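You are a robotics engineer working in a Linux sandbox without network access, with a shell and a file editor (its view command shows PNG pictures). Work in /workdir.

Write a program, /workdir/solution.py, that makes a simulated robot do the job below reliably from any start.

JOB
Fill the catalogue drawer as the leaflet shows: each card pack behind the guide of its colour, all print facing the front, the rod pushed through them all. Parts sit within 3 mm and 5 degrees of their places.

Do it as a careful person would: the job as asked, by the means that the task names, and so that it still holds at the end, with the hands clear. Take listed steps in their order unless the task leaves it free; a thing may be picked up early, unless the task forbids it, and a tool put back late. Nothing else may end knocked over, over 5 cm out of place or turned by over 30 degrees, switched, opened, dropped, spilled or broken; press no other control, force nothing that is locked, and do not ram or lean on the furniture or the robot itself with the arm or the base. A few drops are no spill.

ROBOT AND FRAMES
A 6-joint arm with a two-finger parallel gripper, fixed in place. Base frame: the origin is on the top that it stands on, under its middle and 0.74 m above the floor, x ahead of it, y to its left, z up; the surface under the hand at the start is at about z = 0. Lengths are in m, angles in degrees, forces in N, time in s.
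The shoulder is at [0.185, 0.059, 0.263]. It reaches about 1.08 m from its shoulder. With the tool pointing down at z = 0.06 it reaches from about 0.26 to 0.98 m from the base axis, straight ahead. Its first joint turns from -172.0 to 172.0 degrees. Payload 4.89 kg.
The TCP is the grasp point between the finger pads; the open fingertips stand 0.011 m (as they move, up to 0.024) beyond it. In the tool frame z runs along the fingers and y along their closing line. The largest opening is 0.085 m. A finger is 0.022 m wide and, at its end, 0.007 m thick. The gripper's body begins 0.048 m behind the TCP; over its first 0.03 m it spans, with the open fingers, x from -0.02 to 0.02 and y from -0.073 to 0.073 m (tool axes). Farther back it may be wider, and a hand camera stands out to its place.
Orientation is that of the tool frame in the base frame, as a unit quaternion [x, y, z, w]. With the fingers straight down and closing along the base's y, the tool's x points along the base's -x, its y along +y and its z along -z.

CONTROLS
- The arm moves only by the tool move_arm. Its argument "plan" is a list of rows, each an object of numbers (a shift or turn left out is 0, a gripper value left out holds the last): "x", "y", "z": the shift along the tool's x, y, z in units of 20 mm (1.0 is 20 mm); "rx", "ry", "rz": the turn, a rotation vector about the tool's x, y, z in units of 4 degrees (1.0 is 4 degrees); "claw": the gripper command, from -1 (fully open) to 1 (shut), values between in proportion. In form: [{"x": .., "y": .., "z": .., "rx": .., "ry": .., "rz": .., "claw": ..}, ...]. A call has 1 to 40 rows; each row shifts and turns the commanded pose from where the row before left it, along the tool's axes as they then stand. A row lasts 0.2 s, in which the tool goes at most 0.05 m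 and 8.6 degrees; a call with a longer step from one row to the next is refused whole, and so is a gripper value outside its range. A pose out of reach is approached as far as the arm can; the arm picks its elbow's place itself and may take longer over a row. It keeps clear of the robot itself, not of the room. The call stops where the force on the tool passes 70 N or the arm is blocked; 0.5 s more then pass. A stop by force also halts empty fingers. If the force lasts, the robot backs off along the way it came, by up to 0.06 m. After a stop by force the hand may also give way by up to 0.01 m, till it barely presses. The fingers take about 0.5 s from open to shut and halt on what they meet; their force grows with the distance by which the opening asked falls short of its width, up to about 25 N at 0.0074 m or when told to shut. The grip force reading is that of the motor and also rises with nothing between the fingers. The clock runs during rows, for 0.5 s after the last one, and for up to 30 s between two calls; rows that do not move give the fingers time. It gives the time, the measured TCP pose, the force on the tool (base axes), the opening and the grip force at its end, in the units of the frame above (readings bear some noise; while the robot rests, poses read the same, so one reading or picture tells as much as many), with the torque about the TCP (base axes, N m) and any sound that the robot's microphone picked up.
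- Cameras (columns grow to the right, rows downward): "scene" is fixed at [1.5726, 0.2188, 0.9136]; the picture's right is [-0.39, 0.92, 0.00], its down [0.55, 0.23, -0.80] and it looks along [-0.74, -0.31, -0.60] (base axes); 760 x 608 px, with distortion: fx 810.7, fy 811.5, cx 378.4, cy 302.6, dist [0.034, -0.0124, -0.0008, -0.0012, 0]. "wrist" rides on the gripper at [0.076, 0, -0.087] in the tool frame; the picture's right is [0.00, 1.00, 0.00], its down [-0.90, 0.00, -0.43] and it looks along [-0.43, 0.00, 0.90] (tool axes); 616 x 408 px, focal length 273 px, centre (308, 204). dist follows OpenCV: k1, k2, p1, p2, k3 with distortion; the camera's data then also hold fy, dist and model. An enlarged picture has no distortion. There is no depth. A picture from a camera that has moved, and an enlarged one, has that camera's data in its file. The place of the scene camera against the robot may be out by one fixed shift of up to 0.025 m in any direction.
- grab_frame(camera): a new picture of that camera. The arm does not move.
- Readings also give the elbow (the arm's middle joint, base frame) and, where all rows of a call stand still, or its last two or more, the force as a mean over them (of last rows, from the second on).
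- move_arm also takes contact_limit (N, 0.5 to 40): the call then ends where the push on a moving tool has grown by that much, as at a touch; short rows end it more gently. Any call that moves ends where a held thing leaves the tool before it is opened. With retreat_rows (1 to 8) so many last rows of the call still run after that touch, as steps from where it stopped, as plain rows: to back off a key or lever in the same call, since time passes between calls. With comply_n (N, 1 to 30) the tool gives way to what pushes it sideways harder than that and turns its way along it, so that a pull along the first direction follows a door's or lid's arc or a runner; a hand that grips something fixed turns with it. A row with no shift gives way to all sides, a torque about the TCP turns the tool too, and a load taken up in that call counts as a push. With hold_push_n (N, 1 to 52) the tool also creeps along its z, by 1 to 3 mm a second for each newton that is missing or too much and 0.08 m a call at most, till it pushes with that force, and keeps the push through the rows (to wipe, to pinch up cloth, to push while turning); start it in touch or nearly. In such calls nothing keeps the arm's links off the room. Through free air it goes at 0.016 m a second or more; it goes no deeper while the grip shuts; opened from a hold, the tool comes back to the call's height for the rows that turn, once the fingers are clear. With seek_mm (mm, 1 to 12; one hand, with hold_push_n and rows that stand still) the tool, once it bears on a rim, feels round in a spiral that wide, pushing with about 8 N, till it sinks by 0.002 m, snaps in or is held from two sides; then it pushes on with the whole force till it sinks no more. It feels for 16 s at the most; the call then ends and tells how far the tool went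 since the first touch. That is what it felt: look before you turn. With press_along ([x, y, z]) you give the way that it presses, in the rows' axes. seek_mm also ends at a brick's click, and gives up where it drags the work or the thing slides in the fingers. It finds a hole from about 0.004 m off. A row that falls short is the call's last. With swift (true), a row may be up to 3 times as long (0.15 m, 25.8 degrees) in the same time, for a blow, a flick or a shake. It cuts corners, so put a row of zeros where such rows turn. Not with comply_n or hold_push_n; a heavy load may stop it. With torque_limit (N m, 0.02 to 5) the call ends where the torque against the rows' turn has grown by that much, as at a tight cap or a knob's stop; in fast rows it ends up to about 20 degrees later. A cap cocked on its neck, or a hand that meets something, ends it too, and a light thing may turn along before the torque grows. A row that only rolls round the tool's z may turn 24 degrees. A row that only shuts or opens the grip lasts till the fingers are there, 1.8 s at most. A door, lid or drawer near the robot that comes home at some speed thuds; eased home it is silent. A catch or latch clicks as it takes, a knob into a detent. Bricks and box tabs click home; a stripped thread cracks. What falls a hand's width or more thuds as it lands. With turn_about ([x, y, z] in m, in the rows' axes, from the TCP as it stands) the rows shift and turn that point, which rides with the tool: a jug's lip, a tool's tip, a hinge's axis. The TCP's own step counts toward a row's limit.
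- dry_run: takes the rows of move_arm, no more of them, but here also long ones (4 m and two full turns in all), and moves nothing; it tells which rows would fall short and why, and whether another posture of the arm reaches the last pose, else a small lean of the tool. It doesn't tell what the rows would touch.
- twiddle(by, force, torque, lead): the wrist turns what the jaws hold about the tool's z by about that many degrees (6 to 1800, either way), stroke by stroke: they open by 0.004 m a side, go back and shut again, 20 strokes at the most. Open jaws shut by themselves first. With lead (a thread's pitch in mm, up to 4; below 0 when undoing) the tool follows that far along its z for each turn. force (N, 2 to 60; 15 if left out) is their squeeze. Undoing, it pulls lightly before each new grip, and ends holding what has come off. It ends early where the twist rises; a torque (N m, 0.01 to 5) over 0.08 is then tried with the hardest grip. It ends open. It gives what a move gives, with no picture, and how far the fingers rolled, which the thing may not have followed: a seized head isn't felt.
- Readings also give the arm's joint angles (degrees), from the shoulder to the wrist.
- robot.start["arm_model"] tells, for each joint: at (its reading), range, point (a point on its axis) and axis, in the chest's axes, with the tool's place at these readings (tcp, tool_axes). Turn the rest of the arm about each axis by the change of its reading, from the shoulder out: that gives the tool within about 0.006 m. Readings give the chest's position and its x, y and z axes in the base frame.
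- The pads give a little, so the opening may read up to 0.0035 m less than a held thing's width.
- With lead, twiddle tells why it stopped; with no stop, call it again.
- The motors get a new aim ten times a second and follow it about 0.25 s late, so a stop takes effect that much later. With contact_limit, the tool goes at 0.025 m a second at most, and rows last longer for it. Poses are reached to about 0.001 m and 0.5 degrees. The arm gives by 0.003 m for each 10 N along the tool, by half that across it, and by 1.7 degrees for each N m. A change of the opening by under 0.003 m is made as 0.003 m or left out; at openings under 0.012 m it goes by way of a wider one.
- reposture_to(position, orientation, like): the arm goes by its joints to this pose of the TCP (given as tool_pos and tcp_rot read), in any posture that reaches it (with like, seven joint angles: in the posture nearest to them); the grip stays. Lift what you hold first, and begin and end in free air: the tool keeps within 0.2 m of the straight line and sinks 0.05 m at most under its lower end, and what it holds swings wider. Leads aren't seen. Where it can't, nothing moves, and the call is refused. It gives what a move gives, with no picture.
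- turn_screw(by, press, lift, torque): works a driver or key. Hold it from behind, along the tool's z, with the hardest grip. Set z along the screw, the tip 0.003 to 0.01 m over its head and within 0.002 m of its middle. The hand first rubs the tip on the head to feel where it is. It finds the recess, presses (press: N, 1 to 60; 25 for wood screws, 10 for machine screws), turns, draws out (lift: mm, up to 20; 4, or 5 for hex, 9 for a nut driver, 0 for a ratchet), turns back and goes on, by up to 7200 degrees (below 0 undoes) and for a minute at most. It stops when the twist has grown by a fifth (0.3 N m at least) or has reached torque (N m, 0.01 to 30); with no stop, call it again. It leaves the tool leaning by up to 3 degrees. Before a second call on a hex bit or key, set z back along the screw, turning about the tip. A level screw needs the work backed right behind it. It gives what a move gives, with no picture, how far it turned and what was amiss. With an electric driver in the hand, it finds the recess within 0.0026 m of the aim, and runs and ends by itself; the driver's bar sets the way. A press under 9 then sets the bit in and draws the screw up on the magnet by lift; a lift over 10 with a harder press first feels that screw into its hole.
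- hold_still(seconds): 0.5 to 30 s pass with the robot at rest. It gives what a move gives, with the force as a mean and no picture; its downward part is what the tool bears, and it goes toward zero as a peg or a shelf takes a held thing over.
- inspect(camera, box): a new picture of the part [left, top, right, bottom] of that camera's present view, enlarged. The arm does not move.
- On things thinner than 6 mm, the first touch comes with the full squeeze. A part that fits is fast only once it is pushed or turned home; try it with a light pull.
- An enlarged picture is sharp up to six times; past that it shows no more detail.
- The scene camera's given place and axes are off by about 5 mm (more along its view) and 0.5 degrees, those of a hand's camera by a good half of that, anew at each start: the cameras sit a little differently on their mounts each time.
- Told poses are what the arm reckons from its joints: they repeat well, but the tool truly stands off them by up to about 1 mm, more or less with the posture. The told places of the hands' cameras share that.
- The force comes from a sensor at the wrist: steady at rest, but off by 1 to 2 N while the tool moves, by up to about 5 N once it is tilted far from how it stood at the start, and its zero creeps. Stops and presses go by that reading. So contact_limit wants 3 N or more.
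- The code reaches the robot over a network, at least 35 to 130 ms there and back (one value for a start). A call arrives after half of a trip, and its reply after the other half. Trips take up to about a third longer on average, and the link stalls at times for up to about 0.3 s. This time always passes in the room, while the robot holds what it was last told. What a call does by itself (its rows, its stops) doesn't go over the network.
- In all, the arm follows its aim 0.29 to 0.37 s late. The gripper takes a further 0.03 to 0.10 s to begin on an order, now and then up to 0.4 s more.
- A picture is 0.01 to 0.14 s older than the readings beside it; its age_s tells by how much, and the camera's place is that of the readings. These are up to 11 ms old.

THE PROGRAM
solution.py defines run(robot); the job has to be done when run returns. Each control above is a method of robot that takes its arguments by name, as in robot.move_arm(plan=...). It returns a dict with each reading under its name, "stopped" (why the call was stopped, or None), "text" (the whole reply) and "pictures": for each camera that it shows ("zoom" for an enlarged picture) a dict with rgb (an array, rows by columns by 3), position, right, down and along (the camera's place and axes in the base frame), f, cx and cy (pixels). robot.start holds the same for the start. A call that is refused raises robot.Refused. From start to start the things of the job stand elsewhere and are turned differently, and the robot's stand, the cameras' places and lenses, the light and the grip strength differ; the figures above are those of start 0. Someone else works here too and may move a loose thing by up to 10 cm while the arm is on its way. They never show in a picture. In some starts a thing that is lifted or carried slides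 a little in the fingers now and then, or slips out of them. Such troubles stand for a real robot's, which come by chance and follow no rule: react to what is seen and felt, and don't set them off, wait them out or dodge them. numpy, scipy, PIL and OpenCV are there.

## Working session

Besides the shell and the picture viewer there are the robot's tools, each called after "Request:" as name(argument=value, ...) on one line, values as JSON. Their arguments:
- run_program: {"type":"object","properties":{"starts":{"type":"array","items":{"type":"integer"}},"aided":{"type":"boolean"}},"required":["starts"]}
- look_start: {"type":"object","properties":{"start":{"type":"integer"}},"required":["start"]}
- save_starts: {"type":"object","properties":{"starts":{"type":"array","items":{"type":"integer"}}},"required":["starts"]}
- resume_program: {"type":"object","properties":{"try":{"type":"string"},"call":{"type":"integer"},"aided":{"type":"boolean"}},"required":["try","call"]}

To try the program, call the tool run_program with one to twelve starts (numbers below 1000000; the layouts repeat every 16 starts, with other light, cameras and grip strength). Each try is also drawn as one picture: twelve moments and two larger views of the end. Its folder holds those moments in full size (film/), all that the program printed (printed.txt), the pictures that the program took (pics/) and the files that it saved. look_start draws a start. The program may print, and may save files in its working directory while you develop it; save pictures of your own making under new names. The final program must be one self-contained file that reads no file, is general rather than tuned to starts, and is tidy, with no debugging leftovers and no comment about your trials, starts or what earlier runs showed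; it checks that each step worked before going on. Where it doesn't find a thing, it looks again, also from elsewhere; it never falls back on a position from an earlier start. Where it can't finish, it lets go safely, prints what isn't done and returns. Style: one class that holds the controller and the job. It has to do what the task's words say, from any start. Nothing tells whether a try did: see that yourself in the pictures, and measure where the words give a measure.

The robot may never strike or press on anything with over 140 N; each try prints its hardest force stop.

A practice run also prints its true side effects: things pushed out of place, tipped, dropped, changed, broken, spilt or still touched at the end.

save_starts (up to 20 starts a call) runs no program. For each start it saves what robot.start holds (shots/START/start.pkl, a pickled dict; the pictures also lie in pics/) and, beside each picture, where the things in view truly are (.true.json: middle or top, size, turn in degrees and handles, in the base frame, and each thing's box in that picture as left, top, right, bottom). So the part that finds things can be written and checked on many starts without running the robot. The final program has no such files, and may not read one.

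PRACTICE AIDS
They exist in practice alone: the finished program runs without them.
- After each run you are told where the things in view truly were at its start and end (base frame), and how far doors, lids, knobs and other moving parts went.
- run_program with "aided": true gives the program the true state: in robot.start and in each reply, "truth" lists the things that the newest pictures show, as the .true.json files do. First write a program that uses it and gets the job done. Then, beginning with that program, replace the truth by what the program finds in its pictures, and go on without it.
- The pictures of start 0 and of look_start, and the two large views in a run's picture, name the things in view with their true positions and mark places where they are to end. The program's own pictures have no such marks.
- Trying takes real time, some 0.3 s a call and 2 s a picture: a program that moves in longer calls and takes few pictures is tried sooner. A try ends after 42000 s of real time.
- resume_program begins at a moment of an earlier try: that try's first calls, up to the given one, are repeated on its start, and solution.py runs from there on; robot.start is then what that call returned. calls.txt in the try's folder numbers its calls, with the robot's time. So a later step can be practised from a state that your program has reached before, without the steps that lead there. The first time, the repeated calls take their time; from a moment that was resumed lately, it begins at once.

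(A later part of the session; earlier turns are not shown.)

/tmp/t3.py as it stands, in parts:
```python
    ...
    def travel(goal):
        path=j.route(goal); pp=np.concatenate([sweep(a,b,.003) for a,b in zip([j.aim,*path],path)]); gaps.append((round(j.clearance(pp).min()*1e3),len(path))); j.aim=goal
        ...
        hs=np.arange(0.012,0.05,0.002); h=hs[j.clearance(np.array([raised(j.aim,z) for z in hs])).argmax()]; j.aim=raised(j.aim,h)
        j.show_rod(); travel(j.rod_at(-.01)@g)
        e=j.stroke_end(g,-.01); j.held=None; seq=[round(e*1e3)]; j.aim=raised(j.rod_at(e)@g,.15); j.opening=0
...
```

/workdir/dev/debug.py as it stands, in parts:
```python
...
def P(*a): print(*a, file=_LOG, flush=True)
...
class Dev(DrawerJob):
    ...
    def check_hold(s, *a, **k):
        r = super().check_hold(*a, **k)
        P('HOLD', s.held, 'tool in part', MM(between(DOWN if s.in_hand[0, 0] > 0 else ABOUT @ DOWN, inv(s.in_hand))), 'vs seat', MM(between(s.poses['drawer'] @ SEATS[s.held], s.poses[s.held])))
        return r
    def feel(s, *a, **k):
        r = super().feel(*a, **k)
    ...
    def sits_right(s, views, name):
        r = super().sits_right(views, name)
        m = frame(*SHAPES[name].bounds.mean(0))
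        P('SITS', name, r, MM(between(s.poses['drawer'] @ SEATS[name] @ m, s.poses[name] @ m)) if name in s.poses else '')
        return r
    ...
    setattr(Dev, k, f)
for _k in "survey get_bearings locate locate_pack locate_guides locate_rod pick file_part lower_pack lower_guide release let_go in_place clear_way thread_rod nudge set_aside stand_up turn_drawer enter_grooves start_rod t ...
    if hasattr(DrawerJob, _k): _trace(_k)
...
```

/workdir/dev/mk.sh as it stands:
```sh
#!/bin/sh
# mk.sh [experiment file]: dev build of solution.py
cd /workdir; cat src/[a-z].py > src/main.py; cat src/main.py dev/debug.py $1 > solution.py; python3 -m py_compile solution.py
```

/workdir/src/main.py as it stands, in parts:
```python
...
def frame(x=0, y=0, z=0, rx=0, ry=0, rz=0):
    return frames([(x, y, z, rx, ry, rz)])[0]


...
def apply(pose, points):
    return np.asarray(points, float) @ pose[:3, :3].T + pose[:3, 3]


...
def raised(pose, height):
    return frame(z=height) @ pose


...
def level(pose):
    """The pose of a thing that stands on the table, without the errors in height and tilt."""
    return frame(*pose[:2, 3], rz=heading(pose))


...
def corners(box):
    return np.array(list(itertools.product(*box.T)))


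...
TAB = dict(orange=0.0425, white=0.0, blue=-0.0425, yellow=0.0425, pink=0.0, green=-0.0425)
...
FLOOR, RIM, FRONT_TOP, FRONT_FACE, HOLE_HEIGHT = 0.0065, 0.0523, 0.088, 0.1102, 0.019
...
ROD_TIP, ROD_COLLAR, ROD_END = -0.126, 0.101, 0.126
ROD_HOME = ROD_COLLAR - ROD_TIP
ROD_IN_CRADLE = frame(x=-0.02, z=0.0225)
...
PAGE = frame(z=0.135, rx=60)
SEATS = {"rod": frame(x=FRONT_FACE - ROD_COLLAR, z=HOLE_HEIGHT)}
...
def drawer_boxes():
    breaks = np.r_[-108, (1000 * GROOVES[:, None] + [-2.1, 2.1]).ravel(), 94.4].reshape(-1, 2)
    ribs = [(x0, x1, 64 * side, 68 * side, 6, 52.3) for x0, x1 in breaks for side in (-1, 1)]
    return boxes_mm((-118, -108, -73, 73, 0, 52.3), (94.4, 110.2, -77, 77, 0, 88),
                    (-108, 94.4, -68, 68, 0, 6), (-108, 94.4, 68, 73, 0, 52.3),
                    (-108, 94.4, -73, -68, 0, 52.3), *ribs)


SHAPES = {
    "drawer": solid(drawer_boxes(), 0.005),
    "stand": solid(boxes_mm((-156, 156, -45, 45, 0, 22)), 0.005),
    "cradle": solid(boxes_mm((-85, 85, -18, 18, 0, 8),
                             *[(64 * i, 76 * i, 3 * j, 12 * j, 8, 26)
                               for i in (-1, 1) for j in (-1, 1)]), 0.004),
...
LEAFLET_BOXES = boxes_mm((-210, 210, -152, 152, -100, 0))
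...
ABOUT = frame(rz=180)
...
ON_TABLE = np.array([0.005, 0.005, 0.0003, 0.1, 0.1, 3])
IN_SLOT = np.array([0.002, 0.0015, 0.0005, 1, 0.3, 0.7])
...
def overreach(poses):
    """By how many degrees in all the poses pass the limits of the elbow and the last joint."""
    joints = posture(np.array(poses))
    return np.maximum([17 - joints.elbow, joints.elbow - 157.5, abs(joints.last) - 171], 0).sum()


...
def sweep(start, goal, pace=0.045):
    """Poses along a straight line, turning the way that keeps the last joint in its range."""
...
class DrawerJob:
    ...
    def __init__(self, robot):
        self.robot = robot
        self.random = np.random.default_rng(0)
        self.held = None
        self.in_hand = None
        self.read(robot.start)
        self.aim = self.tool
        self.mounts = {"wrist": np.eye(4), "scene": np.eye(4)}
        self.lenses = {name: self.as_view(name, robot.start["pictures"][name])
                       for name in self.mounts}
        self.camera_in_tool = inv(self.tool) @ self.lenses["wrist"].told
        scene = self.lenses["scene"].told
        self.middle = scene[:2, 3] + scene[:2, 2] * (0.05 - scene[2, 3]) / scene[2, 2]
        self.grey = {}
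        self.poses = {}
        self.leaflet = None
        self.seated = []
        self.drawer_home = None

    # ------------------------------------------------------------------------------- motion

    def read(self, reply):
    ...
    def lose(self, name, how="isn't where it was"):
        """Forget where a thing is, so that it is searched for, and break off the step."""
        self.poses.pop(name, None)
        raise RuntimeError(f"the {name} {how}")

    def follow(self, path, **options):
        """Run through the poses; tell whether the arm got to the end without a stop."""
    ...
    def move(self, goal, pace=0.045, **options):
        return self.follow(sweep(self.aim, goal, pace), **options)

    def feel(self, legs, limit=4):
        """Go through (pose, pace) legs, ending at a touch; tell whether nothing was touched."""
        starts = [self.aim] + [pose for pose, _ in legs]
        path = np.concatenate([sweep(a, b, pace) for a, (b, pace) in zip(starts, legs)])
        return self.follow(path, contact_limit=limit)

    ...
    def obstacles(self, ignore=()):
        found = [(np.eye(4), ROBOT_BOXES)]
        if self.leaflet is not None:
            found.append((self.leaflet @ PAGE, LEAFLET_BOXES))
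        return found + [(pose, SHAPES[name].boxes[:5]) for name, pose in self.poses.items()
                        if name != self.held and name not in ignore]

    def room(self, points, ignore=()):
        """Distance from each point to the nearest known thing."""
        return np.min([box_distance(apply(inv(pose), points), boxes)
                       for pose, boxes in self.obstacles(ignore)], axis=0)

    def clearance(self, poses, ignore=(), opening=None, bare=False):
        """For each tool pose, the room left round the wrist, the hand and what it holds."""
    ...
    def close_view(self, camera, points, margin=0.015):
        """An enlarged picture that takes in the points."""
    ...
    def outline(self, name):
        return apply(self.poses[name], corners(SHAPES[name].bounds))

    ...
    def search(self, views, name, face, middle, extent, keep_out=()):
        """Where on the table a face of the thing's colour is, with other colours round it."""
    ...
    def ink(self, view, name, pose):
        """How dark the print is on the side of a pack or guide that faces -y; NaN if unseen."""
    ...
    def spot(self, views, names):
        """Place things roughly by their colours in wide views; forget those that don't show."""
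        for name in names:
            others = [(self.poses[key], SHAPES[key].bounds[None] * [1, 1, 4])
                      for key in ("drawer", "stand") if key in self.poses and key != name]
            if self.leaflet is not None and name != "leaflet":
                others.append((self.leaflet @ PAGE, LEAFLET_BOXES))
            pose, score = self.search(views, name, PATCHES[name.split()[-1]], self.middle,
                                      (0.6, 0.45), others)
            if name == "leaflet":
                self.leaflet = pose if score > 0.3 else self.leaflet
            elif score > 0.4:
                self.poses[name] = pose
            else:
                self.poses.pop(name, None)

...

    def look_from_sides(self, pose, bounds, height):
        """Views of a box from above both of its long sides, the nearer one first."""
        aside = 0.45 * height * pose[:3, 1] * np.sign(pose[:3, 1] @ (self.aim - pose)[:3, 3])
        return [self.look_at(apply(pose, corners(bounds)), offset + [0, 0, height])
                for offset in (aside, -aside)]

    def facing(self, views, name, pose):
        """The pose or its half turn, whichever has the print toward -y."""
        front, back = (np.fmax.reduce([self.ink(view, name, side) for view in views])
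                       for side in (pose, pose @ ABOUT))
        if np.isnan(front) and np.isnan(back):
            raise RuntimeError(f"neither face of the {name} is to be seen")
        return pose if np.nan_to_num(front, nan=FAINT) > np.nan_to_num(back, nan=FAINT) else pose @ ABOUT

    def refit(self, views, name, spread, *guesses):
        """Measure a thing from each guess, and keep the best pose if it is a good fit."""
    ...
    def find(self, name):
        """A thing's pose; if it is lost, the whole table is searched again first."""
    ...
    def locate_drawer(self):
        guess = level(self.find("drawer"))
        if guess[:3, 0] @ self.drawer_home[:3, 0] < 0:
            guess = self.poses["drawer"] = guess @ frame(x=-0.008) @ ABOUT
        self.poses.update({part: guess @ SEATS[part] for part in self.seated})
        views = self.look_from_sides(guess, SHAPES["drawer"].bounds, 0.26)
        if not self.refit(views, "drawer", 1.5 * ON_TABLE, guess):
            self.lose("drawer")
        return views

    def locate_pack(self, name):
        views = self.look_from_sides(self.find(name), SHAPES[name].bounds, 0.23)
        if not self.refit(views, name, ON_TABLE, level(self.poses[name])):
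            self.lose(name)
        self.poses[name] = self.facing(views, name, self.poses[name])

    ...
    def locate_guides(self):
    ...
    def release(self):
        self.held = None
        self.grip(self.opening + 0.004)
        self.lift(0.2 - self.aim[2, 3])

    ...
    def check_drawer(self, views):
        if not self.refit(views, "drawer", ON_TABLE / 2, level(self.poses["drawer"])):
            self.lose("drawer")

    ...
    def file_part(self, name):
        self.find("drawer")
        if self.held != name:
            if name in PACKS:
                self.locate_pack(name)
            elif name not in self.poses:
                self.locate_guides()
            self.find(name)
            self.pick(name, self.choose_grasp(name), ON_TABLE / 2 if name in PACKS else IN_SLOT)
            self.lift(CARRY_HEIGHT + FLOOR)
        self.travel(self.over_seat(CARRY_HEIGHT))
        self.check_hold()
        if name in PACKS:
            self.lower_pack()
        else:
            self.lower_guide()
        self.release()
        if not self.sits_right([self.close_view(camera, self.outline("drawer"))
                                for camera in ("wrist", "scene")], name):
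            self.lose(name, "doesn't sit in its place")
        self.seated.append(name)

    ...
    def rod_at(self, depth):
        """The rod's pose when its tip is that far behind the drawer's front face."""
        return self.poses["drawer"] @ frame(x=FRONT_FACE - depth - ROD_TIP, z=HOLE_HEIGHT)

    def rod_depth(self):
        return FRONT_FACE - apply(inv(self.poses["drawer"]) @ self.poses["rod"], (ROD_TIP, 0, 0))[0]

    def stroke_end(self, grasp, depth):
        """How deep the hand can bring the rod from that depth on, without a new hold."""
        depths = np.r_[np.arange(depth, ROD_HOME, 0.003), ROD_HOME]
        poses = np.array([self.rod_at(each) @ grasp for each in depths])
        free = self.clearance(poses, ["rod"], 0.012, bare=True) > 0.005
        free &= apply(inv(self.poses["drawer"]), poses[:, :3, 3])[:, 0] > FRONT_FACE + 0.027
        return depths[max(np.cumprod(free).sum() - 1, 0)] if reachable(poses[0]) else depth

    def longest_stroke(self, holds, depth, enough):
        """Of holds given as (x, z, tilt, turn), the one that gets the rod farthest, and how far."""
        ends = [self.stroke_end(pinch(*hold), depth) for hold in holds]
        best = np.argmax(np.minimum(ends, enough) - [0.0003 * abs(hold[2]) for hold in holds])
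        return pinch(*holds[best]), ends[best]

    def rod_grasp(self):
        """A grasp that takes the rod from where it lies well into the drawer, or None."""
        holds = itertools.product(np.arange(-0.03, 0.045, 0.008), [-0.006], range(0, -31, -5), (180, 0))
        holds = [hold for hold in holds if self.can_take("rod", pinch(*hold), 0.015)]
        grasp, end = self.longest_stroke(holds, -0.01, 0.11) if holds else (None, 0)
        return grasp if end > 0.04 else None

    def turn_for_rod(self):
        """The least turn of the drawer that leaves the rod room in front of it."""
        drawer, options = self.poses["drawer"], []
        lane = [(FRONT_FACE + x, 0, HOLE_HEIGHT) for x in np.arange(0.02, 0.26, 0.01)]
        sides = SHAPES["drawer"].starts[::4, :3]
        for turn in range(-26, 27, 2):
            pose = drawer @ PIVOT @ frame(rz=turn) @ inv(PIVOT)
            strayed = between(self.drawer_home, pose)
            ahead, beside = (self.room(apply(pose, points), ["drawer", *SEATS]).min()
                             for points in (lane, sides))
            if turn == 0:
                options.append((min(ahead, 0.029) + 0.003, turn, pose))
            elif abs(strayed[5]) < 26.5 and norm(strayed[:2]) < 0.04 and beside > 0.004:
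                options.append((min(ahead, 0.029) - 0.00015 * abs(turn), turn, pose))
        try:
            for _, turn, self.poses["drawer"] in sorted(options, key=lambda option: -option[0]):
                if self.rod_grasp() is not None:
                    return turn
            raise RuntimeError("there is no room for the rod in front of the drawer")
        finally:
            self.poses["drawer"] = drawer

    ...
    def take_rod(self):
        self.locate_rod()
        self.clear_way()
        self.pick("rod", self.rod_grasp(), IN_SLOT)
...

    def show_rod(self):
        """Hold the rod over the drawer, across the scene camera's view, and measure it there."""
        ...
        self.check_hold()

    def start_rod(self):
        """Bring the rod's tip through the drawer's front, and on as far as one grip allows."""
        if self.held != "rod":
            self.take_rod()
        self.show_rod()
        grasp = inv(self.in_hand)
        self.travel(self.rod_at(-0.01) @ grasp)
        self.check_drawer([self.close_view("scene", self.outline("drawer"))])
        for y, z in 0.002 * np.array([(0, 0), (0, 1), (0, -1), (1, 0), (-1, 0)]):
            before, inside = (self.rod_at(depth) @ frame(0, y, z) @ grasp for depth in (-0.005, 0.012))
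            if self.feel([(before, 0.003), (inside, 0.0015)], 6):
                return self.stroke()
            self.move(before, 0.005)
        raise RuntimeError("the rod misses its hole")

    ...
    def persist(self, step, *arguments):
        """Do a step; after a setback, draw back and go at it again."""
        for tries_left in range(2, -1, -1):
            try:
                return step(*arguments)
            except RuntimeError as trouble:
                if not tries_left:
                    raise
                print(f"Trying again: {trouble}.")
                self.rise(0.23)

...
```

View /tmp/o.png

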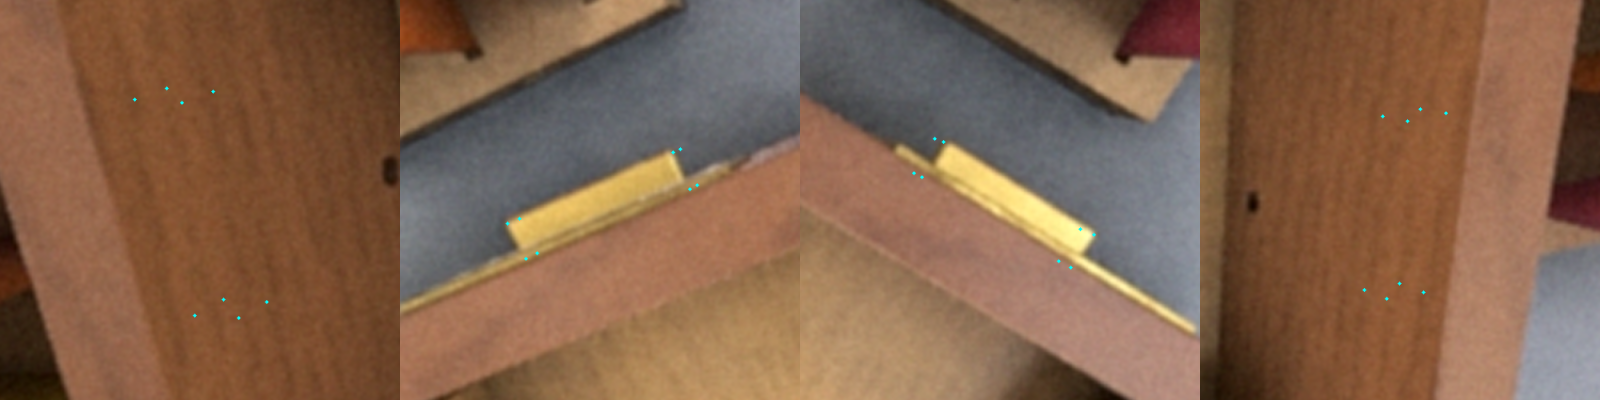

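```bash
cd /workdir && python3 - <<'E'
def sub(f,*pairs):
    s=open(f).read()
    for a,b in pairs:
        assert s.count(a)==1,(f,a,s.count(a))
        s=s.replace(a,b)
    open(f,'w').write(s)
open('dev/ed.py','w').write('''def sub(f,*pairs):
    f='/workdir/src/'+f+'.py'; s=open(f).read()
    for a,b in pairs:
        assert s.count(a)==1,(f,a,s.count(a))
        s=s.replace(a,b)
    open(f,'w').write(s)
def method(f,name,text):
    """replace a whole method"""
    import re
    f='/workdir/src/'+f+'.py'; s=open(f).read()
    a=s.index('    def '+name+'('); m=re.search(r'\\n\\n(    (def |@|# --)|\\ndef )',s[a:]); b=a+m.start()+1 if m else len(s)
    open(f,'w').write(s[:a]+text.strip('\\n')+'\\n'+s[b:] if text else s[:a-1]+s[b:])
''')
import sys; sys.path.insert(0,'dev')
from ed import *
sub('a',('(-108, 94.4, -73, -68, 0, 52.3), *ribs)','(-108, 94.4, -73, -68, 0, 52.3), (110.2, 118, -20, 20, 40, 48), *ribs)'),
 ('boxes[:5])','boxes[:6])'),
 ("        self.drawer_home = None\n","        self.drawer_home = None\n        self.mistaken = {}\n"))
sub('b',('''            if self.leaflet is not None and name != "leaflet":
                others.append((self.leaflet @ PAGE, LEAFLET_BOXES))
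''','''            if self.leaflet is not None and name != "leaflet":
                others.append((self.leaflet @ PAGE, LEAFLET_BOXES))
            if name in self.mistaken:
                others.append((self.mistaken.pop(name), 1.5 * SHAPES[name].boxes))
'''),
('''    def look_from_sides(self, pose, bounds, height):''','''    def look_from_sides(self, pose, bounds, height, slant=0.45):'''),
('aside = 0.45 * height','aside = slant * height'),
('''        if not self.refit(views, "drawer", 1.5 * ON_TABLE, guess):''','''        guesses = [guess @ frame(x=x) for x in (0, -0.017, -0.034, 0.017)]
        if not self.refit(views, "drawer", 1.5 * ON_TABLE, *guesses):'''),
('''        for name in names:
            if TAB[name.split()[0]] == 0:
                self.poses[name] = self.facing(views, name, self.poses[name])
''','''
    def locate_guide(self, name):
        """A guide with its tab in the middle shows only by its label which way it faces."""
        if name not in self.poses:
            self.locate_guides()
        pose = self.find(name)
        if TAB[name.split()[0]] == 0:
            tab = SHAPES[name].boxes[1]
            views = self.look_from_sides(pose, tab, 0.17, 0.7)
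            views.append(self.close_view("scene", apply(pose, corners(tab))))
            if not self.refit(views, name, IN_SLOT, pose):
                self.lose(name)
            self.poses[name] = self.facing(views, name, self.poses[name])
'''))
sub('c',('''            elif name not in self.poses:
                self.locate_guides()
            self.find(name)
''','''            else:
                self.locate_guide(name)
'''))
method('d','start_rod','''
    def way_to_hole(self):
        """Tool poses that bring the rod down beside its line, if need be, and across into it."""
        grasp = inv(self.in_hand)
        goal, ways = self.rod_at(ROD_READY) @ grasp, []
        for y, z in itertools.product(np.linspace(-0.09, 0.09, 19), (0.005, 0.012, 0.019)):
            beside = self.rod_at(ROD_READY) @ frame(0, y, z) @ grasp
            ways.append(np.r_[sweep(raised(beside, 0.11), beside, 0.005), sweep(beside, goal, 0.005)])
        return max(ways, key=lambda way: -overreach(way) - 0.02 * len(way)
                   - (np.maximum(1 - self.clearance(way) / 0.02, 0) ** 3).sum())

    def start_rod(self):
        """Bring the rod's tip through the drawer's front, and on as far as one grip allows."""
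        if self.held != "rod":
            self.take_rod()
        self.show_rod()
        way = self.way_to_hole()
        self.travel(way[0])
        try:
            if not self.follow(way, contact_limit=4):
                raise RuntimeError("the rod met something on its way down")
            self.check_drawer([self.close_view("scene", self.outline("drawer"))])
            self.enter_hole()
        except RuntimeError:
            self.follow(way[norm(way - self.aim, axis=(1, 2)).argmin()::-1])
            raise
        self.release()

    def enter_hole(self):
        grasp = inv(self.in_hand)
        end = self.stroke_end(grasp, ROD_READY)
        for y, z in 0.002 * np.array([(0, 0), (0, 1), (0, -1), (1, 0), (-1, 0)]):
            before, inside = (self.rod_at(depth) @ frame(0, y, z) @ grasp for depth in (-0.005, 0.012))
            if self.feel([(before, 0.003), (inside, 0.0015)], 6):
                self.feel([(self.rod_at(depth) @ grasp, 0.003) for depth in (0.013, end)], 8)
                if self.rod_depth() > min(end - 0.005, 0.06):
                    return
            self.move(self.aim @ self.in_hand @ frame(x=self.rod_depth() + 0.005) @ grasp, 0.005)
        raise RuntimeError("the rod doesn't go into its hole")
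''')
method('d','stroke','')
sub('d',('self.longest_stroke(holds, -0.01, 0.11)','self.longest_stroke(holds, ROD_READY, 0.11)'),
('''        lane = [(FRONT_FACE + x, 0, HOLE_HEIGHT) for x in np.arange(0.02, 0.26, 0.01)]
''','''        lane = np.array([(FRONT_FACE + x, 0, HOLE_HEIGHT) for x in np.arange(0.02, 0.27, 0.01)])
'''),
('''            ahead, beside = (self.room(apply(pose, points), ["drawer", *SEATS]).min()
                             for points in (lane, sides))
            if turn == 0:
                options.append((min(ahead, 0.029) + 0.003, turn, pose))
''','''            ahead, above, beside = (self.room(apply(pose, points), ["drawer", *SEATS]).min()
                                    for points in (lane, lane + [0, 0, 0.06], sides))
            merit = min(ahead, 0.029) + 0.1 * min(above, 0)
            if turn == 0:
                options.append((merit + 0.003, turn, pose))
'''),
('options.append((min(ahead, 0.029) - 0.00015','options.append((merit - 0.00015'))
sub('a',('ROD_HOME = ROD_COLLAR - ROD_TIP','ROD_READY, ROD_HOME = -0.015, ROD_COLLAR - ROD_TIP'))
E
sed -i 's/j.show_rod(); travel(j.rod_at(-.01)@g)/j.show_rod(); w=j.way_to_hole(); travel(w[0]); gaps.append(("way",round(between(j.rod_at(0),w[0]@j.in_hand)[1]*1e3),round(j.clearance(w).min()*1e3),round(j.clearance(w,["drawer"]).min()*1e3),float(overreach(w))))/' /tmp/t3.py; python3 /tmp/t3.py
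```

```text
0 0 (2, 5, -1) [77, (20, 1), 171, (0, -1), 227] lift 0.05 [(26, 18), (31, 15), ('way', 30, 6, 6, 0.0), (17, 26), (15, 25)] 3.9
1 -6 (-14, 0, -1) [83, (10, 1), 186, (0, -1), 227] lift 0.05 [(30, 17), (32, 16), ('way', 30, 10, 11, 0.0), (16, 24), (15, 24)] 3.1
2 26 (42, 15, 1) [77, (0, -1), 227] lift 0.05 [(22, 13), (29, 11), ('way', 40, 15, 27, 0.0), (15, 25)] 2.8
3 16 (42, 30, 1) [56, (0, -1), 227] lift 0.016 [(5, 13), (27, 12), ('way', 40, 15, 29, 0.0), (15, 27)] 4.5
4 -6 (2, 5, -1) [77, (10, 1), 186, (0, -1), 227] lift 0.05 [(19, 19), (31, 16), ('way', 20, 7, 9, 0.0), (16, 25), (15, 24)] 2.8
5 -10 (18, 0, -1) [116, (0, -1), 227] lift 0.05 [(32, 18), (32, 17), ('way', 30, 10, 10, 0.0), (15, 4)] 3.5
6 0 (42, 20, 1) [71, (20, 1), 171, (0, -1), 227] lift 0.028 [(19, 12), (29, 9), ('way', 90, 3, 3, 0.0), (13, 4), (15, 25)] 2.7
7 -4 (42, 20, 1) [71, (0, -1), 227] lift 0.018 [(11, 13), (28, 8), ('way', -40, 15, 27, 0.0), (15, 25)] 2.6
8 2 (-14, 0, -1) [83, (0, -1), 227] lift 0.05 [(18, 18), (30, 13), ('way', 40, 15, 24, 0.0), (15, 5)] 3.0
9 -14 (26, 5, -1) [101, (0, -1), 227] lift 0.046 [(18, 14), (30, 16), ('way', -40, 15, 25, 0.0), (15, 4)] 3.3
10 0 (2, 5, -1) [77, (10, 1), 186, (0, -1), 227] lift 0.03 [(21, 19), (30, 18), ('way', 40, 12, 12, 0.0), (16, 25), (15, 24)] 3.0
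11 -6 (18, 0, -1) [116, (0, -1), 227] lift 0.016 [(5, 17), (30, 16), ('way', -40, 15, 24, 0.0), (15, 4)] 5.7
12 18 (34, 20, 1) [62, (0, -1), 227] lift 0.018 [(11, 14), (28, 11), ('way', 40, 15, 30, 0.0), (15, 25)] 2.4
13 -12 (10, 0, -1) [107, (0, -1), 227] lift 0.05 [(21, 12), (32, 17), ('way', 30, 10, 13, 0.0), (15, 5)] 3.2
14 -4 (18, 0, -1) [116, (0, -1), 227] lift 0.05 [(21, 13), (32, 17), ('way', 30, 9, 9, 0.0), (15, 4)] 3.0
15 -20 (42, 15, 1) [77, (20, 1), 171, (0, -1), 227] lift 0.038 [(29, 13), (30, 8), ('way', -50, 11, 11, 0.0), (18, 4), (15, 25)] 2.7
```

```bash
cd /workdir && ls runs/020_start18 | head -20; ls runs/020_start18/film; cat runs/020_start18/printed.txt; tail -3 runs/020_start18/calls.txt
```

```text
calls.txt
film
film.png
log.txt
pics
printed.txt
solution.py
states.pkl
00_0s.png
01_25s.png
02_49s.png
03_86s.png
04_114s.png
05_146s.png
06_192s.png
07_244s.png
08_313s.png
09_435s.png
10_545s.png
11_657s.png
Trying again: the green pack slipped out of the fingers.
Trying again: the arm was stopped on its way.
Trying again: the drawer isn't where it was.
Stopping: the rod slipped out of the fingers.
Not in place: rod.
378 654.2 s move_arm
379 654.3 s inspect
380 657.4 s move_arm
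```

```bash
cd /workdir && cat > dev/tr.sh <<'E'
#!/bin/sh
# tr.sh GLOB : true offsets
cd /workdir; for d in runs/$1; do echo "$d $(grep '^TRUE' $d/log.txt | sed 's/TRUE //; s/ pack/P/; s/ guide/G/; s/  */ /g; s/\[ /[/; s/^\(..\)[a-z]*/\1/' | python3 -c "
import sys,re
for l in sys.stdin:
    v=[float(x) for x in re.search(r'\[(.*)\]',l).group(1).split()]
    if '$2' in l or max(map(abs,v))>1.6: print(l.split()[0],'%.1f,%.1f,%.1f,%.0f'%tuple(v),end=' | ')
")"; done
E
chmod +x dev/tr.sh; dev/tr.sh '020*' P
```

```text
runs/020_start16 ro 134.1,-162.7,3.0,-13 | orP 0.8,1.0,0.0,0 | whP -0.1,1.0,0.0,0 | blP 0.9,1.0,0.0,0 | yeP 0.0,0.0,0.0,0 | piP 0.1,0.0,0.0,0 | grP 0.1,1.0,0.0,0 | 
runs/020_start17 ro 170.2,-197.6,3.0,36 | orP 0.6,0.8,0.0,-0 | whP 0.6,0.5,0.0,-0 | blP -1.3,0.0,0.0,-0 | yeP -0.3,-0.1,0.0,-0 | piP 0.7,0.8,0.0,-0 | grP 0.7,0.6,0.0,-0 | 
runs/020_start18 ro 50.2,-63.0,65.0,100 | orP 1.2,1.1,0.0,0 | whP 0.8,1.4,0.0,0 | blP 1.0,-0.5,0.0,-1 | yeP -0.4,-0.1,0.0,0 | piP 0.7,1.9,0.0,0 | grP 0.8,-0.0,0.0,0 | piG 0.5,-0.0,-0.5,-180 | 
runs/020_start19 ro 138.6,-182.9,3.0,6 | orP 1.4,0.1,0.0,0 | whP 0.9,-0.3,0.0,-1 | blP -0.6,-0.5,0.0,0 | yeP -0.0,-0.1,0.0,-1 | piP 0.5,-0.6,0.0,-1 | grP 2.1,-0.3,0.0,-1 | 
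runs/020_start20 ro 185.2,-210.9,3.0,-15 | orP -1.0,-0.2,0.0,0 | whP -0.5,0.5,0.0,0 | blP -0.9,1.1,0.0,-1 | yeP 0.8,0.1,0.0,0 | piP 0.5,-0.3,0.0,0 | grP -1.0,0.2,0.0,0 | 
runs/020_start21 ro 124.0,-185.4,3.0,-17 | orP -0.9,0.3,0.0,-0 | whP -0.1,0.2,0.0,-0 | blP -0.3,0.1,0.0,-0 | yeP -0.5,-0.1,0.0,-0 | piP -211.3,364.3,-6.0,78 | grP 6.4,339.5,-6.0,-84 | piG 12.9,-167.2,-1.5,-87 | grG 50.5,-292.6,-1.5,-87 | 
```

```bash
cd /workdir && python3 - <<'E'
import sys; sys.path.insert(0,'dev')
from ed import *
sub('d',('range(-26, 27, 2)','range(-24, 25, 2)'),('range(2, -1, -1)','range(4, -1, -1)'))
sub('c',('''        if not self.sits_right([self.close_view(camera, self.outline("drawer"))
                                for camera in ("wrist", "scene")], name):
            self.lose(name, "doesn't sit in its place")
''','''        views = [self.close_view(camera, self.outline("drawer")) for camera in ("wrist", "scene")]
        if not (self.sits_right(views, name) or self.sits_right(views + self.locate_drawer(), name)):
            self.lose(name, "doesn't sit in its place")
'''))
sub('b',('''level(self.poses[name])):
            self.lose(name)''','''level(self.poses[name])):
            self.mistaken[name] = self.poses[name]
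            self.lose(name)'''))
E
python3 - <<'E'
s=open('/workdir/dev/debug.py').read()
s=s.replace("        return r\n    def choose_grasp","        if name != 'rod' and name in s.poses: P('  back ink', [round(float(s.ink(v, name, s.poses[name] @ ABOUT)), 2) for v in views])\n        return r\n    def choose_grasp")
s=s.replace("stroke push_rod_home","enter_hole push_knob locate_guide push_rod_home")
open('/workdir/dev/debug.py','w').write(s)
E
dev/mk.sh
```

```text
(no output)
```

Request:
run_program(starts=[32,34,35,38,39,40,42,43], aided=true)

```text
start 32: the program ran to its end; ended at 692 s after 397 calls; force stops 0; side effects: none; picture: runs/024_start32/film.png
truly, at the start (base frame, m): catalogue drawer middle [0.495, -0.215, 0.044], turned 180.0 degrees; green card pack middle [0.719, -0.214, 0.038], turned -180.0 degrees; green guide board middle [0.118, -0.299, 0.053], turned -178.0 degrees; pink card pack middle [0.86, -0.043, 0.038], turned 143.0 degrees; pink guide board middle [0.277, -0.263, 0.053], turned -178.0 degrees; yellow card pack middle [0.746, -0.355, 0.038], turned 166.0 degrees; yellow guide board middle [0.279, -0.323, 0.053], turned -178.0 degrees; blue card pack middle [0.921, -0.413, 0.038], turned 158.0 degrees; blue guide board middle [0.117, -0.269, 0.053], turned -178.0 degrees; white card pack middle [0.573, -0.096, 0.038], turned -11.0 degrees; white guide board middle [0.119, -0.329, 0.053], turned -178.0 degrees; orange card pack middle [0.922, -0.194, 0.038], turned 146.0 degrees; orange guide board middle [0.278, -0.293, 0.053], turned -178.0 degrees; brass drawer rod middle [0.352, -0.052, 0.022], turned 167.0 degrees; rod cradle middle [0.332, -0.047, 0.013], turned 167.0 degrees
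truly, at the end (base frame, m): catalogue drawer middle [0.502, -0.215, 0.044], turned -180.0 degrees; green card pack middle [0.432, -0.215, 0.044], turned -90.0 degrees; green guide board middle [0.414, -0.215, 0.054], turned -90.0 degrees; pink card pack middle [0.467, -0.214, 0.044], turned -90.0 degrees; pink guide board middle [0.447, -0.215, 0.054], turned -90.0 degrees; yellow card pack middle [0.5, -0.215, 0.044], turned -90.0 degrees; yellow guide board middle [0.48, -0.214, 0.054], turned -90.0 degrees; blue card pack middle [0.53, -0.216, 0.044], turned -90.0 degrees; blue guide board middle [0.514, -0.216, 0.054], turned -90.0 degrees; white card pack middle [0.562, -0.215, 0.044], turned -90.0 degrees; white guide board middle [0.547, -0.215, 0.054], turned -90.0 degrees; orange card pack middle [0.595, -0.215, 0.044], turned -90.0 degrees; orange guide board middle [0.578, -0.216, 0.054], turned -90.0 degrees; brass drawer rod middle [0.492, -0.216, 0.017], turned 180.0 degrees; rod cradle middle [0.332, -0.047, 0.013], turned 167.0 degrees; slotted stand middle [0.198, -0.296, 0.011], turned -178.0 degrees
Trying again: the rod doesn't go all the way in.
Trying again: the rod doesn't go all the way in.
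Not in place: yellow pack, pink pack.

start 34: the program ran to its end; ended at 635 s after 363 calls; force stops 0; side effects: none; picture: runs/024_start34/film.png
truly, at the start (base frame, m): catalogue drawer middle [0.462, -0.297, 0.044], turned 176.0 degrees; green card pack middle [0.677, -0.296, 0.038], turned 165.0 degrees; green guide board middle [0.081, -0.295, 0.053], turned 178.0 degrees; pink card pack middle [0.85, -0.113, 0.038], turned 58.0 degrees; pink guide board middle [0.242, -0.272, 0.053], turned 178.0 degrees; yellow card pack middle [0.667, -0.383, 0.038], turned 178.0 degrees; yellow guide board middle [0.239, -0.332, 0.053], turned 178.0 degrees; blue card pack middle [0.927, -0.363, 0.038], turned 170.0 degrees; blue guide board middle [0.082, -0.265, 0.053], turned 178.0 degrees; white card pack middle [0.681, -0.103, 0.038], turned 162.0 degrees; white guide board middle [0.079, -0.325, 0.053], turned 178.0 degrees; orange card pack middle [0.755, -0.204, 0.038], turned -176.0 degrees; orange guide board middle [0.24, -0.302, 0.053], turned 178.0 degrees; brass drawer rod middle [0.329, -0.045, 0.022], turned -156.0 degrees; rod cradle middle [0.31, -0.053, 0.013], turned -156.0 degrees
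truly, at the end (base frame, m): catalogue drawer middle [0.459, -0.271, 0.044], turned 165.0 degrees; green card pack middle [0.39, -0.253, 0.044], turned -105.0 degrees; green guide board middle [0.374, -0.248, 0.054], turned -105.0 degrees; pink card pack middle [0.421, -0.262, 0.044], turned -105.0 degrees; pink guide board middle [0.405, -0.257, 0.054], turned -105.0 degrees; yellow card pack middle [0.453, -0.27, 0.044], turned -105.0 degrees; yellow guide board middle [0.437, -0.266, 0.054], turned -105.0 degrees; blue card pack middle [0.486, -0.279, 0.044], turned -105.0 degrees; blue guide board middle [0.47, -0.274, 0.054], turned -105.0 degrees; white card pack middle [0.517, -0.286, 0.044], turned -105.0 degrees; white guide board middle [0.501, -0.283, 0.054], turned -105.0 degrees; orange card pack middle [0.55, -0.295, 0.044], turned -105.0 degrees; orange guide board middle [0.534, -0.291, 0.054], turned -105.0 degrees; brass drawer rod middle [0.298, -0.226, 0.015], turned 164.0 degrees; slotted stand middle [0.16, -0.299, 0.011], turned 178.0 degrees; rod cradle middle [0.311, -0.053, 0.013], turned -156.0 degrees
Trying again: there is no room for the hand behind the knob.
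Trying again: there is no room for the hand behind the knob.
Trying again: there is no room for the hand behind the knob.
Trying again: there is no room for the hand behind the knob.
Stopping: there is no room for the hand behind the knob.
Not in place: rod.

start 35: the program ran to its end; ended at 712 s after 406 calls; force stops 0; side effects: none; picture: runs/024_start35/film.png
truly, at the start (base frame, m): catalogue drawer middle [0.436, -0.288, 0.044], turned -171.0 degrees; green card pack middle [0.669, -0.295, 0.038], turned -179.0 degrees; green guide board middle [0.018, -0.324, 0.053], turned -176.0 degrees; pink card pack middle [0.787, -0.119, 0.038], turned 147.0 degrees; pink guide board middle [0.176, -0.283, 0.053], turned -176.0 degrees; yellow card pack middle [0.636, -0.382, 0.038], turned 125.0 degrees; yellow guide board middle [0.18, -0.343, 0.053], turned -176.0 degrees; blue card pack middle [0.777, -0.443, 0.038], turned 156.0 degrees; blue guide board middle [0.016, -0.294, 0.053], turned -176.0 degrees; white card pack middle [0.51, -0.072, 0.038], turned -144.0 degrees; white guide board middle [0.02, -0.353, 0.053], turned -176.0 degrees; orange card pack middle [0.817, -0.34, 0.038], turned 149.0 degrees; orange guide board middle [0.178, -0.313, 0.053], turned -176.0 degrees; brass drawer rod middle [0.26, -0.132, 0.022], turned -164.0 degrees; slotted stand middle [0.098, -0.318, 0.011], turned -176.0 degrees; leaflet middle [0.461, -0.561, 0.133], turned -178.0 degrees
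truly, at the end (base frame, m): catalogue drawer middle [0.442, -0.312, 0.044], turned -159.0 degrees; green card pack middle [0.377, -0.335, 0.044], turned -68.0 degrees; green guide board middle [0.359, -0.343, 0.054], turned -69.0 degrees; pink card pack middle [0.408, -0.324, 0.044], turned -69.0 degrees; pink guide board middle [0.39, -0.331, 0.054], turned -69.0 degrees; yellow card pack middle [0.438, -0.312, 0.044], turned -69.0 degrees; yellow guide board middle [0.421, -0.319, 0.054], turned -69.0 degrees; blue card pack middle [0.466, -0.304, 0.044], turned -69.0 degrees; blue guide board middle [0.452, -0.307, 0.054], turned -69.0 degrees; white card pack middle [0.496, -0.291, 0.044], turned -69.0 degrees; white guide board middle [0.483, -0.295, 0.054], turned -69.0 degrees; orange card pack middle [0.529, -0.278, 0.044], turned -69.0 degrees; orange guide board middle [0.513, -0.284, 0.054], turned -69.0 degrees; brass drawer rod middle [0.432, -0.315, 0.017], turned -159.0 degrees; leaflet middle [0.461, -0.561, 0.133], turned -178.0 degrees; slotted stand middle [0.098, -0.318, 0.011], turned -176.0 degrees
Trying again: the rod doesn't go all the way in.
Not in place: pink pack, rod.

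start 38: the program ran to its end; ended at 635 s after 379 calls; force stops 0; side effects: none; picture: runs/024_start38/film.png
truly, at the start (base frame, m): catalogue drawer middle [0.462, -0.324, 0.044], turned 153.0 degrees; green card pack middle [0.733, -0.283, 0.038], turned -178.0 degrees; green guide board middle [0.057, -0.279, 0.053], turned 165.0 degrees; pink card pack middle [0.9, -0.142, 0.038], turned -146.0 degrees; pink guide board middle [0.219, -0.292, 0.053], turned 165.0 degrees; yellow card pack middle [0.724, -0.38, 0.038], turned 17.0 degrees; yellow guide board middle [0.203, -0.35, 0.053], turned 165.0 degrees; blue card pack middle [0.92, -0.353, 0.038], turned 173.0 degrees; blue guide board middle [0.065, -0.25, 0.053], turned 165.0 degrees; white card pack middle [0.642, -0.118, 0.038], turned -178.0 degrees; white guide board middle [0.049, -0.308, 0.053], turned 165.0 degrees; orange card pack middle [0.87, -0.235, 0.038], turned -175.0 degrees; orange guide board middle [0.211, -0.321, 0.053], turned 165.0 degrees; brass drawer rod middle [0.298, -0.065, 0.022], turned 162.0 degrees
truly, at the end (base frame, m): catalogue drawer middle [0.466, -0.326, 0.044], turned 153.0 degrees; green card pack middle [0.403, -0.296, 0.044], turned -116.0 degrees; green guide board middle [0.388, -0.286, 0.054], turned -117.0 degrees; pink card pack middle [0.435, -0.311, 0.044], turned -117.0 degrees; pink guide board middle [0.417, -0.302, 0.054], turned -117.0 degrees; yellow card pack middle [0.464, -0.326, 0.044], turned -117.0 degrees; yellow guide board middle [0.447, -0.317, 0.054], turned -117.0 degrees; blue card pack middle [0.491, -0.34, 0.044], turned -116.0 degrees; blue guide board middle [0.476, -0.331, 0.054], turned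 -117.0 degrees; white card pack middle [0.52, -0.352, 0.044], turned -117.0 degrees; white guide board middle [0.506, -0.345, 0.054], turned -117.0 degrees; orange card pack middle [0.55, -0.367, 0.044], turned -117.0 degrees; orange guide board middle [0.535, -0.36, 0.054], turned -117.0 degrees; brass drawer rod middle [0.457, -0.322, 0.017], turned 153.0 degrees; rod cradle middle [0.279, -0.058, 0.013], turned 162.0 degrees; slotted stand middle [0.134, -0.3, 0.011], turned 165.0 degrees
Trying again: the rod doesn't go all the way in.
Trying again: the rod doesn't go all the way in.
Not in place: yellow pack, pink pack.

start 39: the program ran to its end; ended at 184 s after 93 calls; force stops 0; side effects: none; picture: runs/024_start39/film.png
truly, at the start (base frame, m): catalogue drawer middle [0.461, -0.358, 0.044], turned 179.0 degrees; green card pack middle [0.704, -0.363, 0.038], turned -164.0 degrees; green guide board middle [0.075, -0.402, 0.053], turned 164.0 degrees; pink card pack middle [0.823, -0.171, 0.038], turned -177.0 degrees; pink guide board middle [0.237, -0.416, 0.053], turned 164.0 degrees; yellow card pack middle [0.676, -0.459, 0.038], turned -172.0 degrees; yellow guide board middle [0.221, -0.474, 0.053], turned 164.0 degrees; blue card pack middle [0.855, -0.474, 0.038], turned 159.0 degrees; blue guide board middle [0.083, -0.373, 0.053], turned 164.0 degrees; white card pack middle [0.631, -0.18, 0.038], turned -156.0 degrees; white guide board middle [0.067, -0.431, 0.053], turned 164.0 degrees; orange card pack middle [0.851, -0.256, 0.038], turned -158.0 degrees; orange guide board middle [0.229, -0.445, 0.053], turned 164.0 degrees; brass drawer rod middle [0.288, -0.117, 0.022], turned -172.0 degrees; rod cradle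 middle [0.268, -0.119, 0.013], turned -172.0 degrees
truly, at the end (base frame, m): catalogue drawer middle [0.461, -0.358, 0.044], turned 179.0 degrees; green card pack middle [0.704, -0.363, 0.038], turned -164.0 degrees; green guide board middle [0.075, -0.402, 0.053], turned 164.0 degrees; pink card pack middle [0.823, -0.171, 0.038], turned -177.0 degrees; pink guide board middle [0.238, -0.414, 0.053], turned 164.0 degrees; yellow card pack middle [0.676, -0.459, 0.038], turned -172.0 degrees; yellow guide board middle [0.221, -0.474, 0.053], turned 164.0 degrees; blue card pack middle [0.855, -0.474, 0.038], turned 159.0 degrees; blue guide board middle [0.083, -0.373, 0.053], turned 164.0 degrees; white card pack middle [0.631, -0.18, 0.038], turned -156.0 degrees; white guide board middle [0.067, -0.431, 0.053], turned 164.0 degrees; orange card pack middle [0.554, -0.361, 0.044], turned -91.0 degrees; orange guide board middle [0.227, -0.425, 0.065], turned 164.0 degrees; brass drawer rod middle [0.288, -0.117, 0.022], turned -172.0 degrees; slotted stand middle [0.152, -0.423, 0.011], turned 164.0 degrees; leaflet middle [0.555, -0.606, 0.133], turned -178.0 degrees
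Trying again: the orange guide slipped out of the fingers.
Trying again: the orange guide isn't between the fingers.
Trying again: the orange guide isn't between the fingers.
Trying again: the orange guide isn't where it was.
Stopping: the orange guide isn't between the fingers.
Not in place: orange guide, white pack, white guide, blue pack, blue guide, yellow pack, yellow guide, pink pack, pink guide, green pack, green guide, rod.

start 40: the program ran to its end; ended at 630 s after 365 calls; force stops 0; side effects: none; picture: runs/024_start40/film.png
truly, at the start (base frame, m): catalogue drawer middle [0.434, -0.346, 0.044], turned -168.0 degrees; green card pack middle [0.65, -0.328, 0.038], turned -177.0 degrees; green guide board middle [0.002, -0.33, 0.053], turned -177.0 degrees; pink card pack middle [0.776, -0.162, 0.038], turned -168.0 degrees; pink guide board middle [0.16, -0.291, 0.053], turned -177.0 degrees; yellow card pack middle [0.712, -0.427, 0.038], turned -81.0 degrees; yellow guide board middle [0.163, -0.351, 0.053], turned -177.0 degrees; blue card pack middle [0.835, -0.456, 0.038], turned 167.0 degrees; blue guide board middle [0.0, -0.3, 0.053], turned -177.0 degrees; white card pack middle [0.574, -0.146, 0.038], turned 146.0 degrees; white guide board middle [0.003, -0.36, 0.053], turned -177.0 degrees; orange card pack middle [0.856, -0.263, 0.038], turned -161.0 degrees; orange guide board middle [0.161, -0.321, 0.053], turned -177.0 degrees; brass drawer rod middle [0.332, -0.07, 0.022], turned 168.0 degrees; rod cradle middle [0.313, -0.065, 0.013], turned 168.0 degrees
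truly, at the end (base frame, m): catalogue drawer middle [0.434, -0.347, 0.044], turned -168.0 degrees; green card pack middle [0.364, -0.361, 0.044], turned -78.0 degrees; green guide board middle [0.348, -0.366, 0.054], turned -78.0 degrees; pink card pack middle [0.4, -0.355, 0.044], turned -78.0 degrees; pink guide board middle [0.38, -0.36, 0.054], turned -78.0 degrees; yellow card pack middle [0.43, -0.349, 0.044], turned -77.0 degrees; yellow guide board middle [0.413, -0.352, 0.054], turned -78.0 degrees; blue card pack middle [0.46, -0.343, 0.044], turned -78.0 degrees; blue guide board middle [0.445, -0.344, 0.054], turned -78.0 degrees; white card pack middle [0.493, -0.334, 0.044], turned -78.0 degrees; white guide board middle [0.477, -0.339, 0.054], turned -78.0 degrees; orange card pack middle [0.526, -0.327, 0.044], turned -77.0 degrees; orange guide board middle [0.509, -0.332, 0.054], turned -78.0 degrees; brass drawer rod middle [0.424, -0.35, 0.017], turned -167.0 degrees; leaflet middle [0.489, -0.61, 0.133], turned 178.0 degrees; slotted stand middle [0.082, -0.326, 0.011], turned -177.0 degrees
Not in place: orange guide.

start 42: the program ran to its end; ended at 707 s after 393 calls; force stops 0; side effects: none; picture: runs/024_start42/film.png
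truly, at the start (base frame, m): catalogue drawer middle [0.447, -0.366, 0.044], turned 159.0 degrees; green card pack middle [0.674, -0.348, 0.038], turned 177.0 degrees; green guide board middle [0.024, -0.471, 0.053], turned -156.0 degrees; pink card pack middle [0.834, -0.147, 0.038], turned -178.0 degrees; pink guide board middle [0.158, -0.378, 0.053], turned -156.0 degrees; yellow card pack middle [0.681, -0.433, 0.038], turned -40.0 degrees; yellow guide board middle [0.182, -0.433, 0.053], turned -156.0 degrees; blue card pack middle [0.82, -0.531, 0.038], turned -164.0 degrees; blue guide board middle [0.012, -0.443, 0.053], turned -156.0 degrees; white card pack middle [0.649, -0.185, 0.038], turned 159.0 degrees; white guide board middle [0.036, -0.498, 0.053], turned -156.0 degrees; orange card pack middle [0.819, -0.442, 0.038], turned -156.0 degrees; orange guide board middle [0.17, -0.405, 0.053], turned -156.0 degrees; brass drawer rod middle [0.3, -0.128, 0.022], turned 162.0 degrees; leaflet middle [0.525, -0.597, 0.133], turned 180.0 degrees
truly, at the end (base frame, m): catalogue drawer middle [0.448, -0.366, 0.044], turned 159.0 degrees; green card pack middle [0.384, -0.34, 0.044], turned -110.0 degrees; green guide board middle [0.366, -0.335, 0.054], turned -111.0 degrees; pink card pack middle [0.415, -0.353, 0.044], turned -111.0 degrees; pink guide board middle [0.397, -0.346, 0.054], turned -111.0 degrees; yellow card pack middle [0.446, -0.364, 0.044], turned -111.0 degrees; yellow guide board middle [0.428, -0.358, 0.054], turned -111.0 degrees; blue card pack middle [0.474, -0.376, 0.044], turned -111.0 degrees; blue guide board middle [0.458, -0.37, 0.054], turned -111.0 degrees; white card pack middle [0.504, -0.388, 0.044], turned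 -111.0 degrees; white guide board middle [0.49, -0.381, 0.054], turned -111.0 degrees; orange card pack middle [0.535, -0.399, 0.044], turned -111.0 degrees; orange guide board middle [0.519, -0.394, 0.054], turned -111.0 degrees; brass drawer rod middle [0.439, -0.363, 0.017], turned 159.0 degrees; rod cradle middle [0.28, -0.121, 0.013], turned 161.0 degrees; slotted stand middle [0.098, -0.44, 0.011], turned -155.0 degrees
Trying again: the yellow guide slipped out of the fingers.
Trying again: the rod isn't where it was.
Trying again: the rod doesn't go all the way in.
Not in place: yellow pack, pink pack, rod.

start 43: the program ran to its end; ended at 651 s after 359 calls; force stops 0; side effects: none; picture: runs/024_start43/film.png
truly, at the start (base frame, m): catalogue drawer middle [0.436, -0.365, 0.044], turned -179.0 degrees; green card pack middle [0.661, -0.366, 0.038], turned 175.0 degrees; green guide board middle [0.031, -0.438, 0.053], turned -177.0 degrees; pink card pack middle [0.811, -0.204, 0.038], turned -154.0 degrees; pink guide board middle [0.189, -0.399, 0.053], turned -177.0 degrees; yellow card pack middle [0.641, -0.413, 0.038], turned -180.0 degrees; yellow guide board middle [0.193, -0.459, 0.053], turned -177.0 degrees; blue card pack middle [0.831, -0.478, 0.038], turned 165.0 degrees; blue guide board middle [0.03, -0.408, 0.053], turned -177.0 degrees; white card pack middle [0.553, -0.175, 0.038], turned 82.0 degrees; white guide board middle [0.033, -0.468, 0.053], turned -177.0 degrees; orange card pack middle [0.849, -0.335, 0.038], turned 32.0 degrees; orange guide board middle [0.191, -0.429, 0.053], turned -177.0 degrees; brass drawer rod middle [0.269, -0.227, 0.022], turned 173.0 degrees; rod cradle middle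 [0.249, -0.224, 0.013], turned 173.0 degrees; leaflet middle [0.535, -0.58, 0.133], turned -178.0 degrees
truly, at the end (base frame, m): catalogue drawer middle [0.436, -0.358, 0.044], turned 178.0 degrees; green card pack middle [0.365, -0.355, 0.044], turned -92.0 degrees; green guide board middle [0.347, -0.356, 0.054], turned -92.0 degrees; pink card pack middle [0.396, -0.357, 0.044], turned -92.0 degrees; pink guide board middle [0.38, -0.357, 0.054], turned -92.0 degrees; yellow card pack middle [0.433, -0.358, 0.044], turned -92.0 degrees; yellow guide board middle [0.413, -0.358, 0.054], turned -92.0 degrees; blue card pack middle [0.463, -0.36, 0.044], turned -92.0 degrees; blue guide board middle [0.447, -0.358, 0.054], turned -92.0 degrees; white card pack middle [0.497, -0.361, 0.044], turned -92.0 degrees; white guide board middle [0.48, -0.36, 0.054], turned -92.0 degrees; orange card pack middle [0.528, -0.361, 0.044], turned -92.0 degrees; orange guide board middle [0.512, -0.36, 0.054], turned -92.0 degrees; brass drawer rod middle [0.426, -0.358, 0.017], turned 178.0 degrees; rod cradle middle [0.249, -0.224, 0.013], turned 173.0 degrees; slotted stand middle [0.111, -0.433, 0.011], turned -177.0 degrees
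Trying again: the hand is held back.
Trying again: the rod isn't where it was.
 0))[0]
                                                          ~~~~~~~~~~^^^^^^^
KeyError: 'rod'
```

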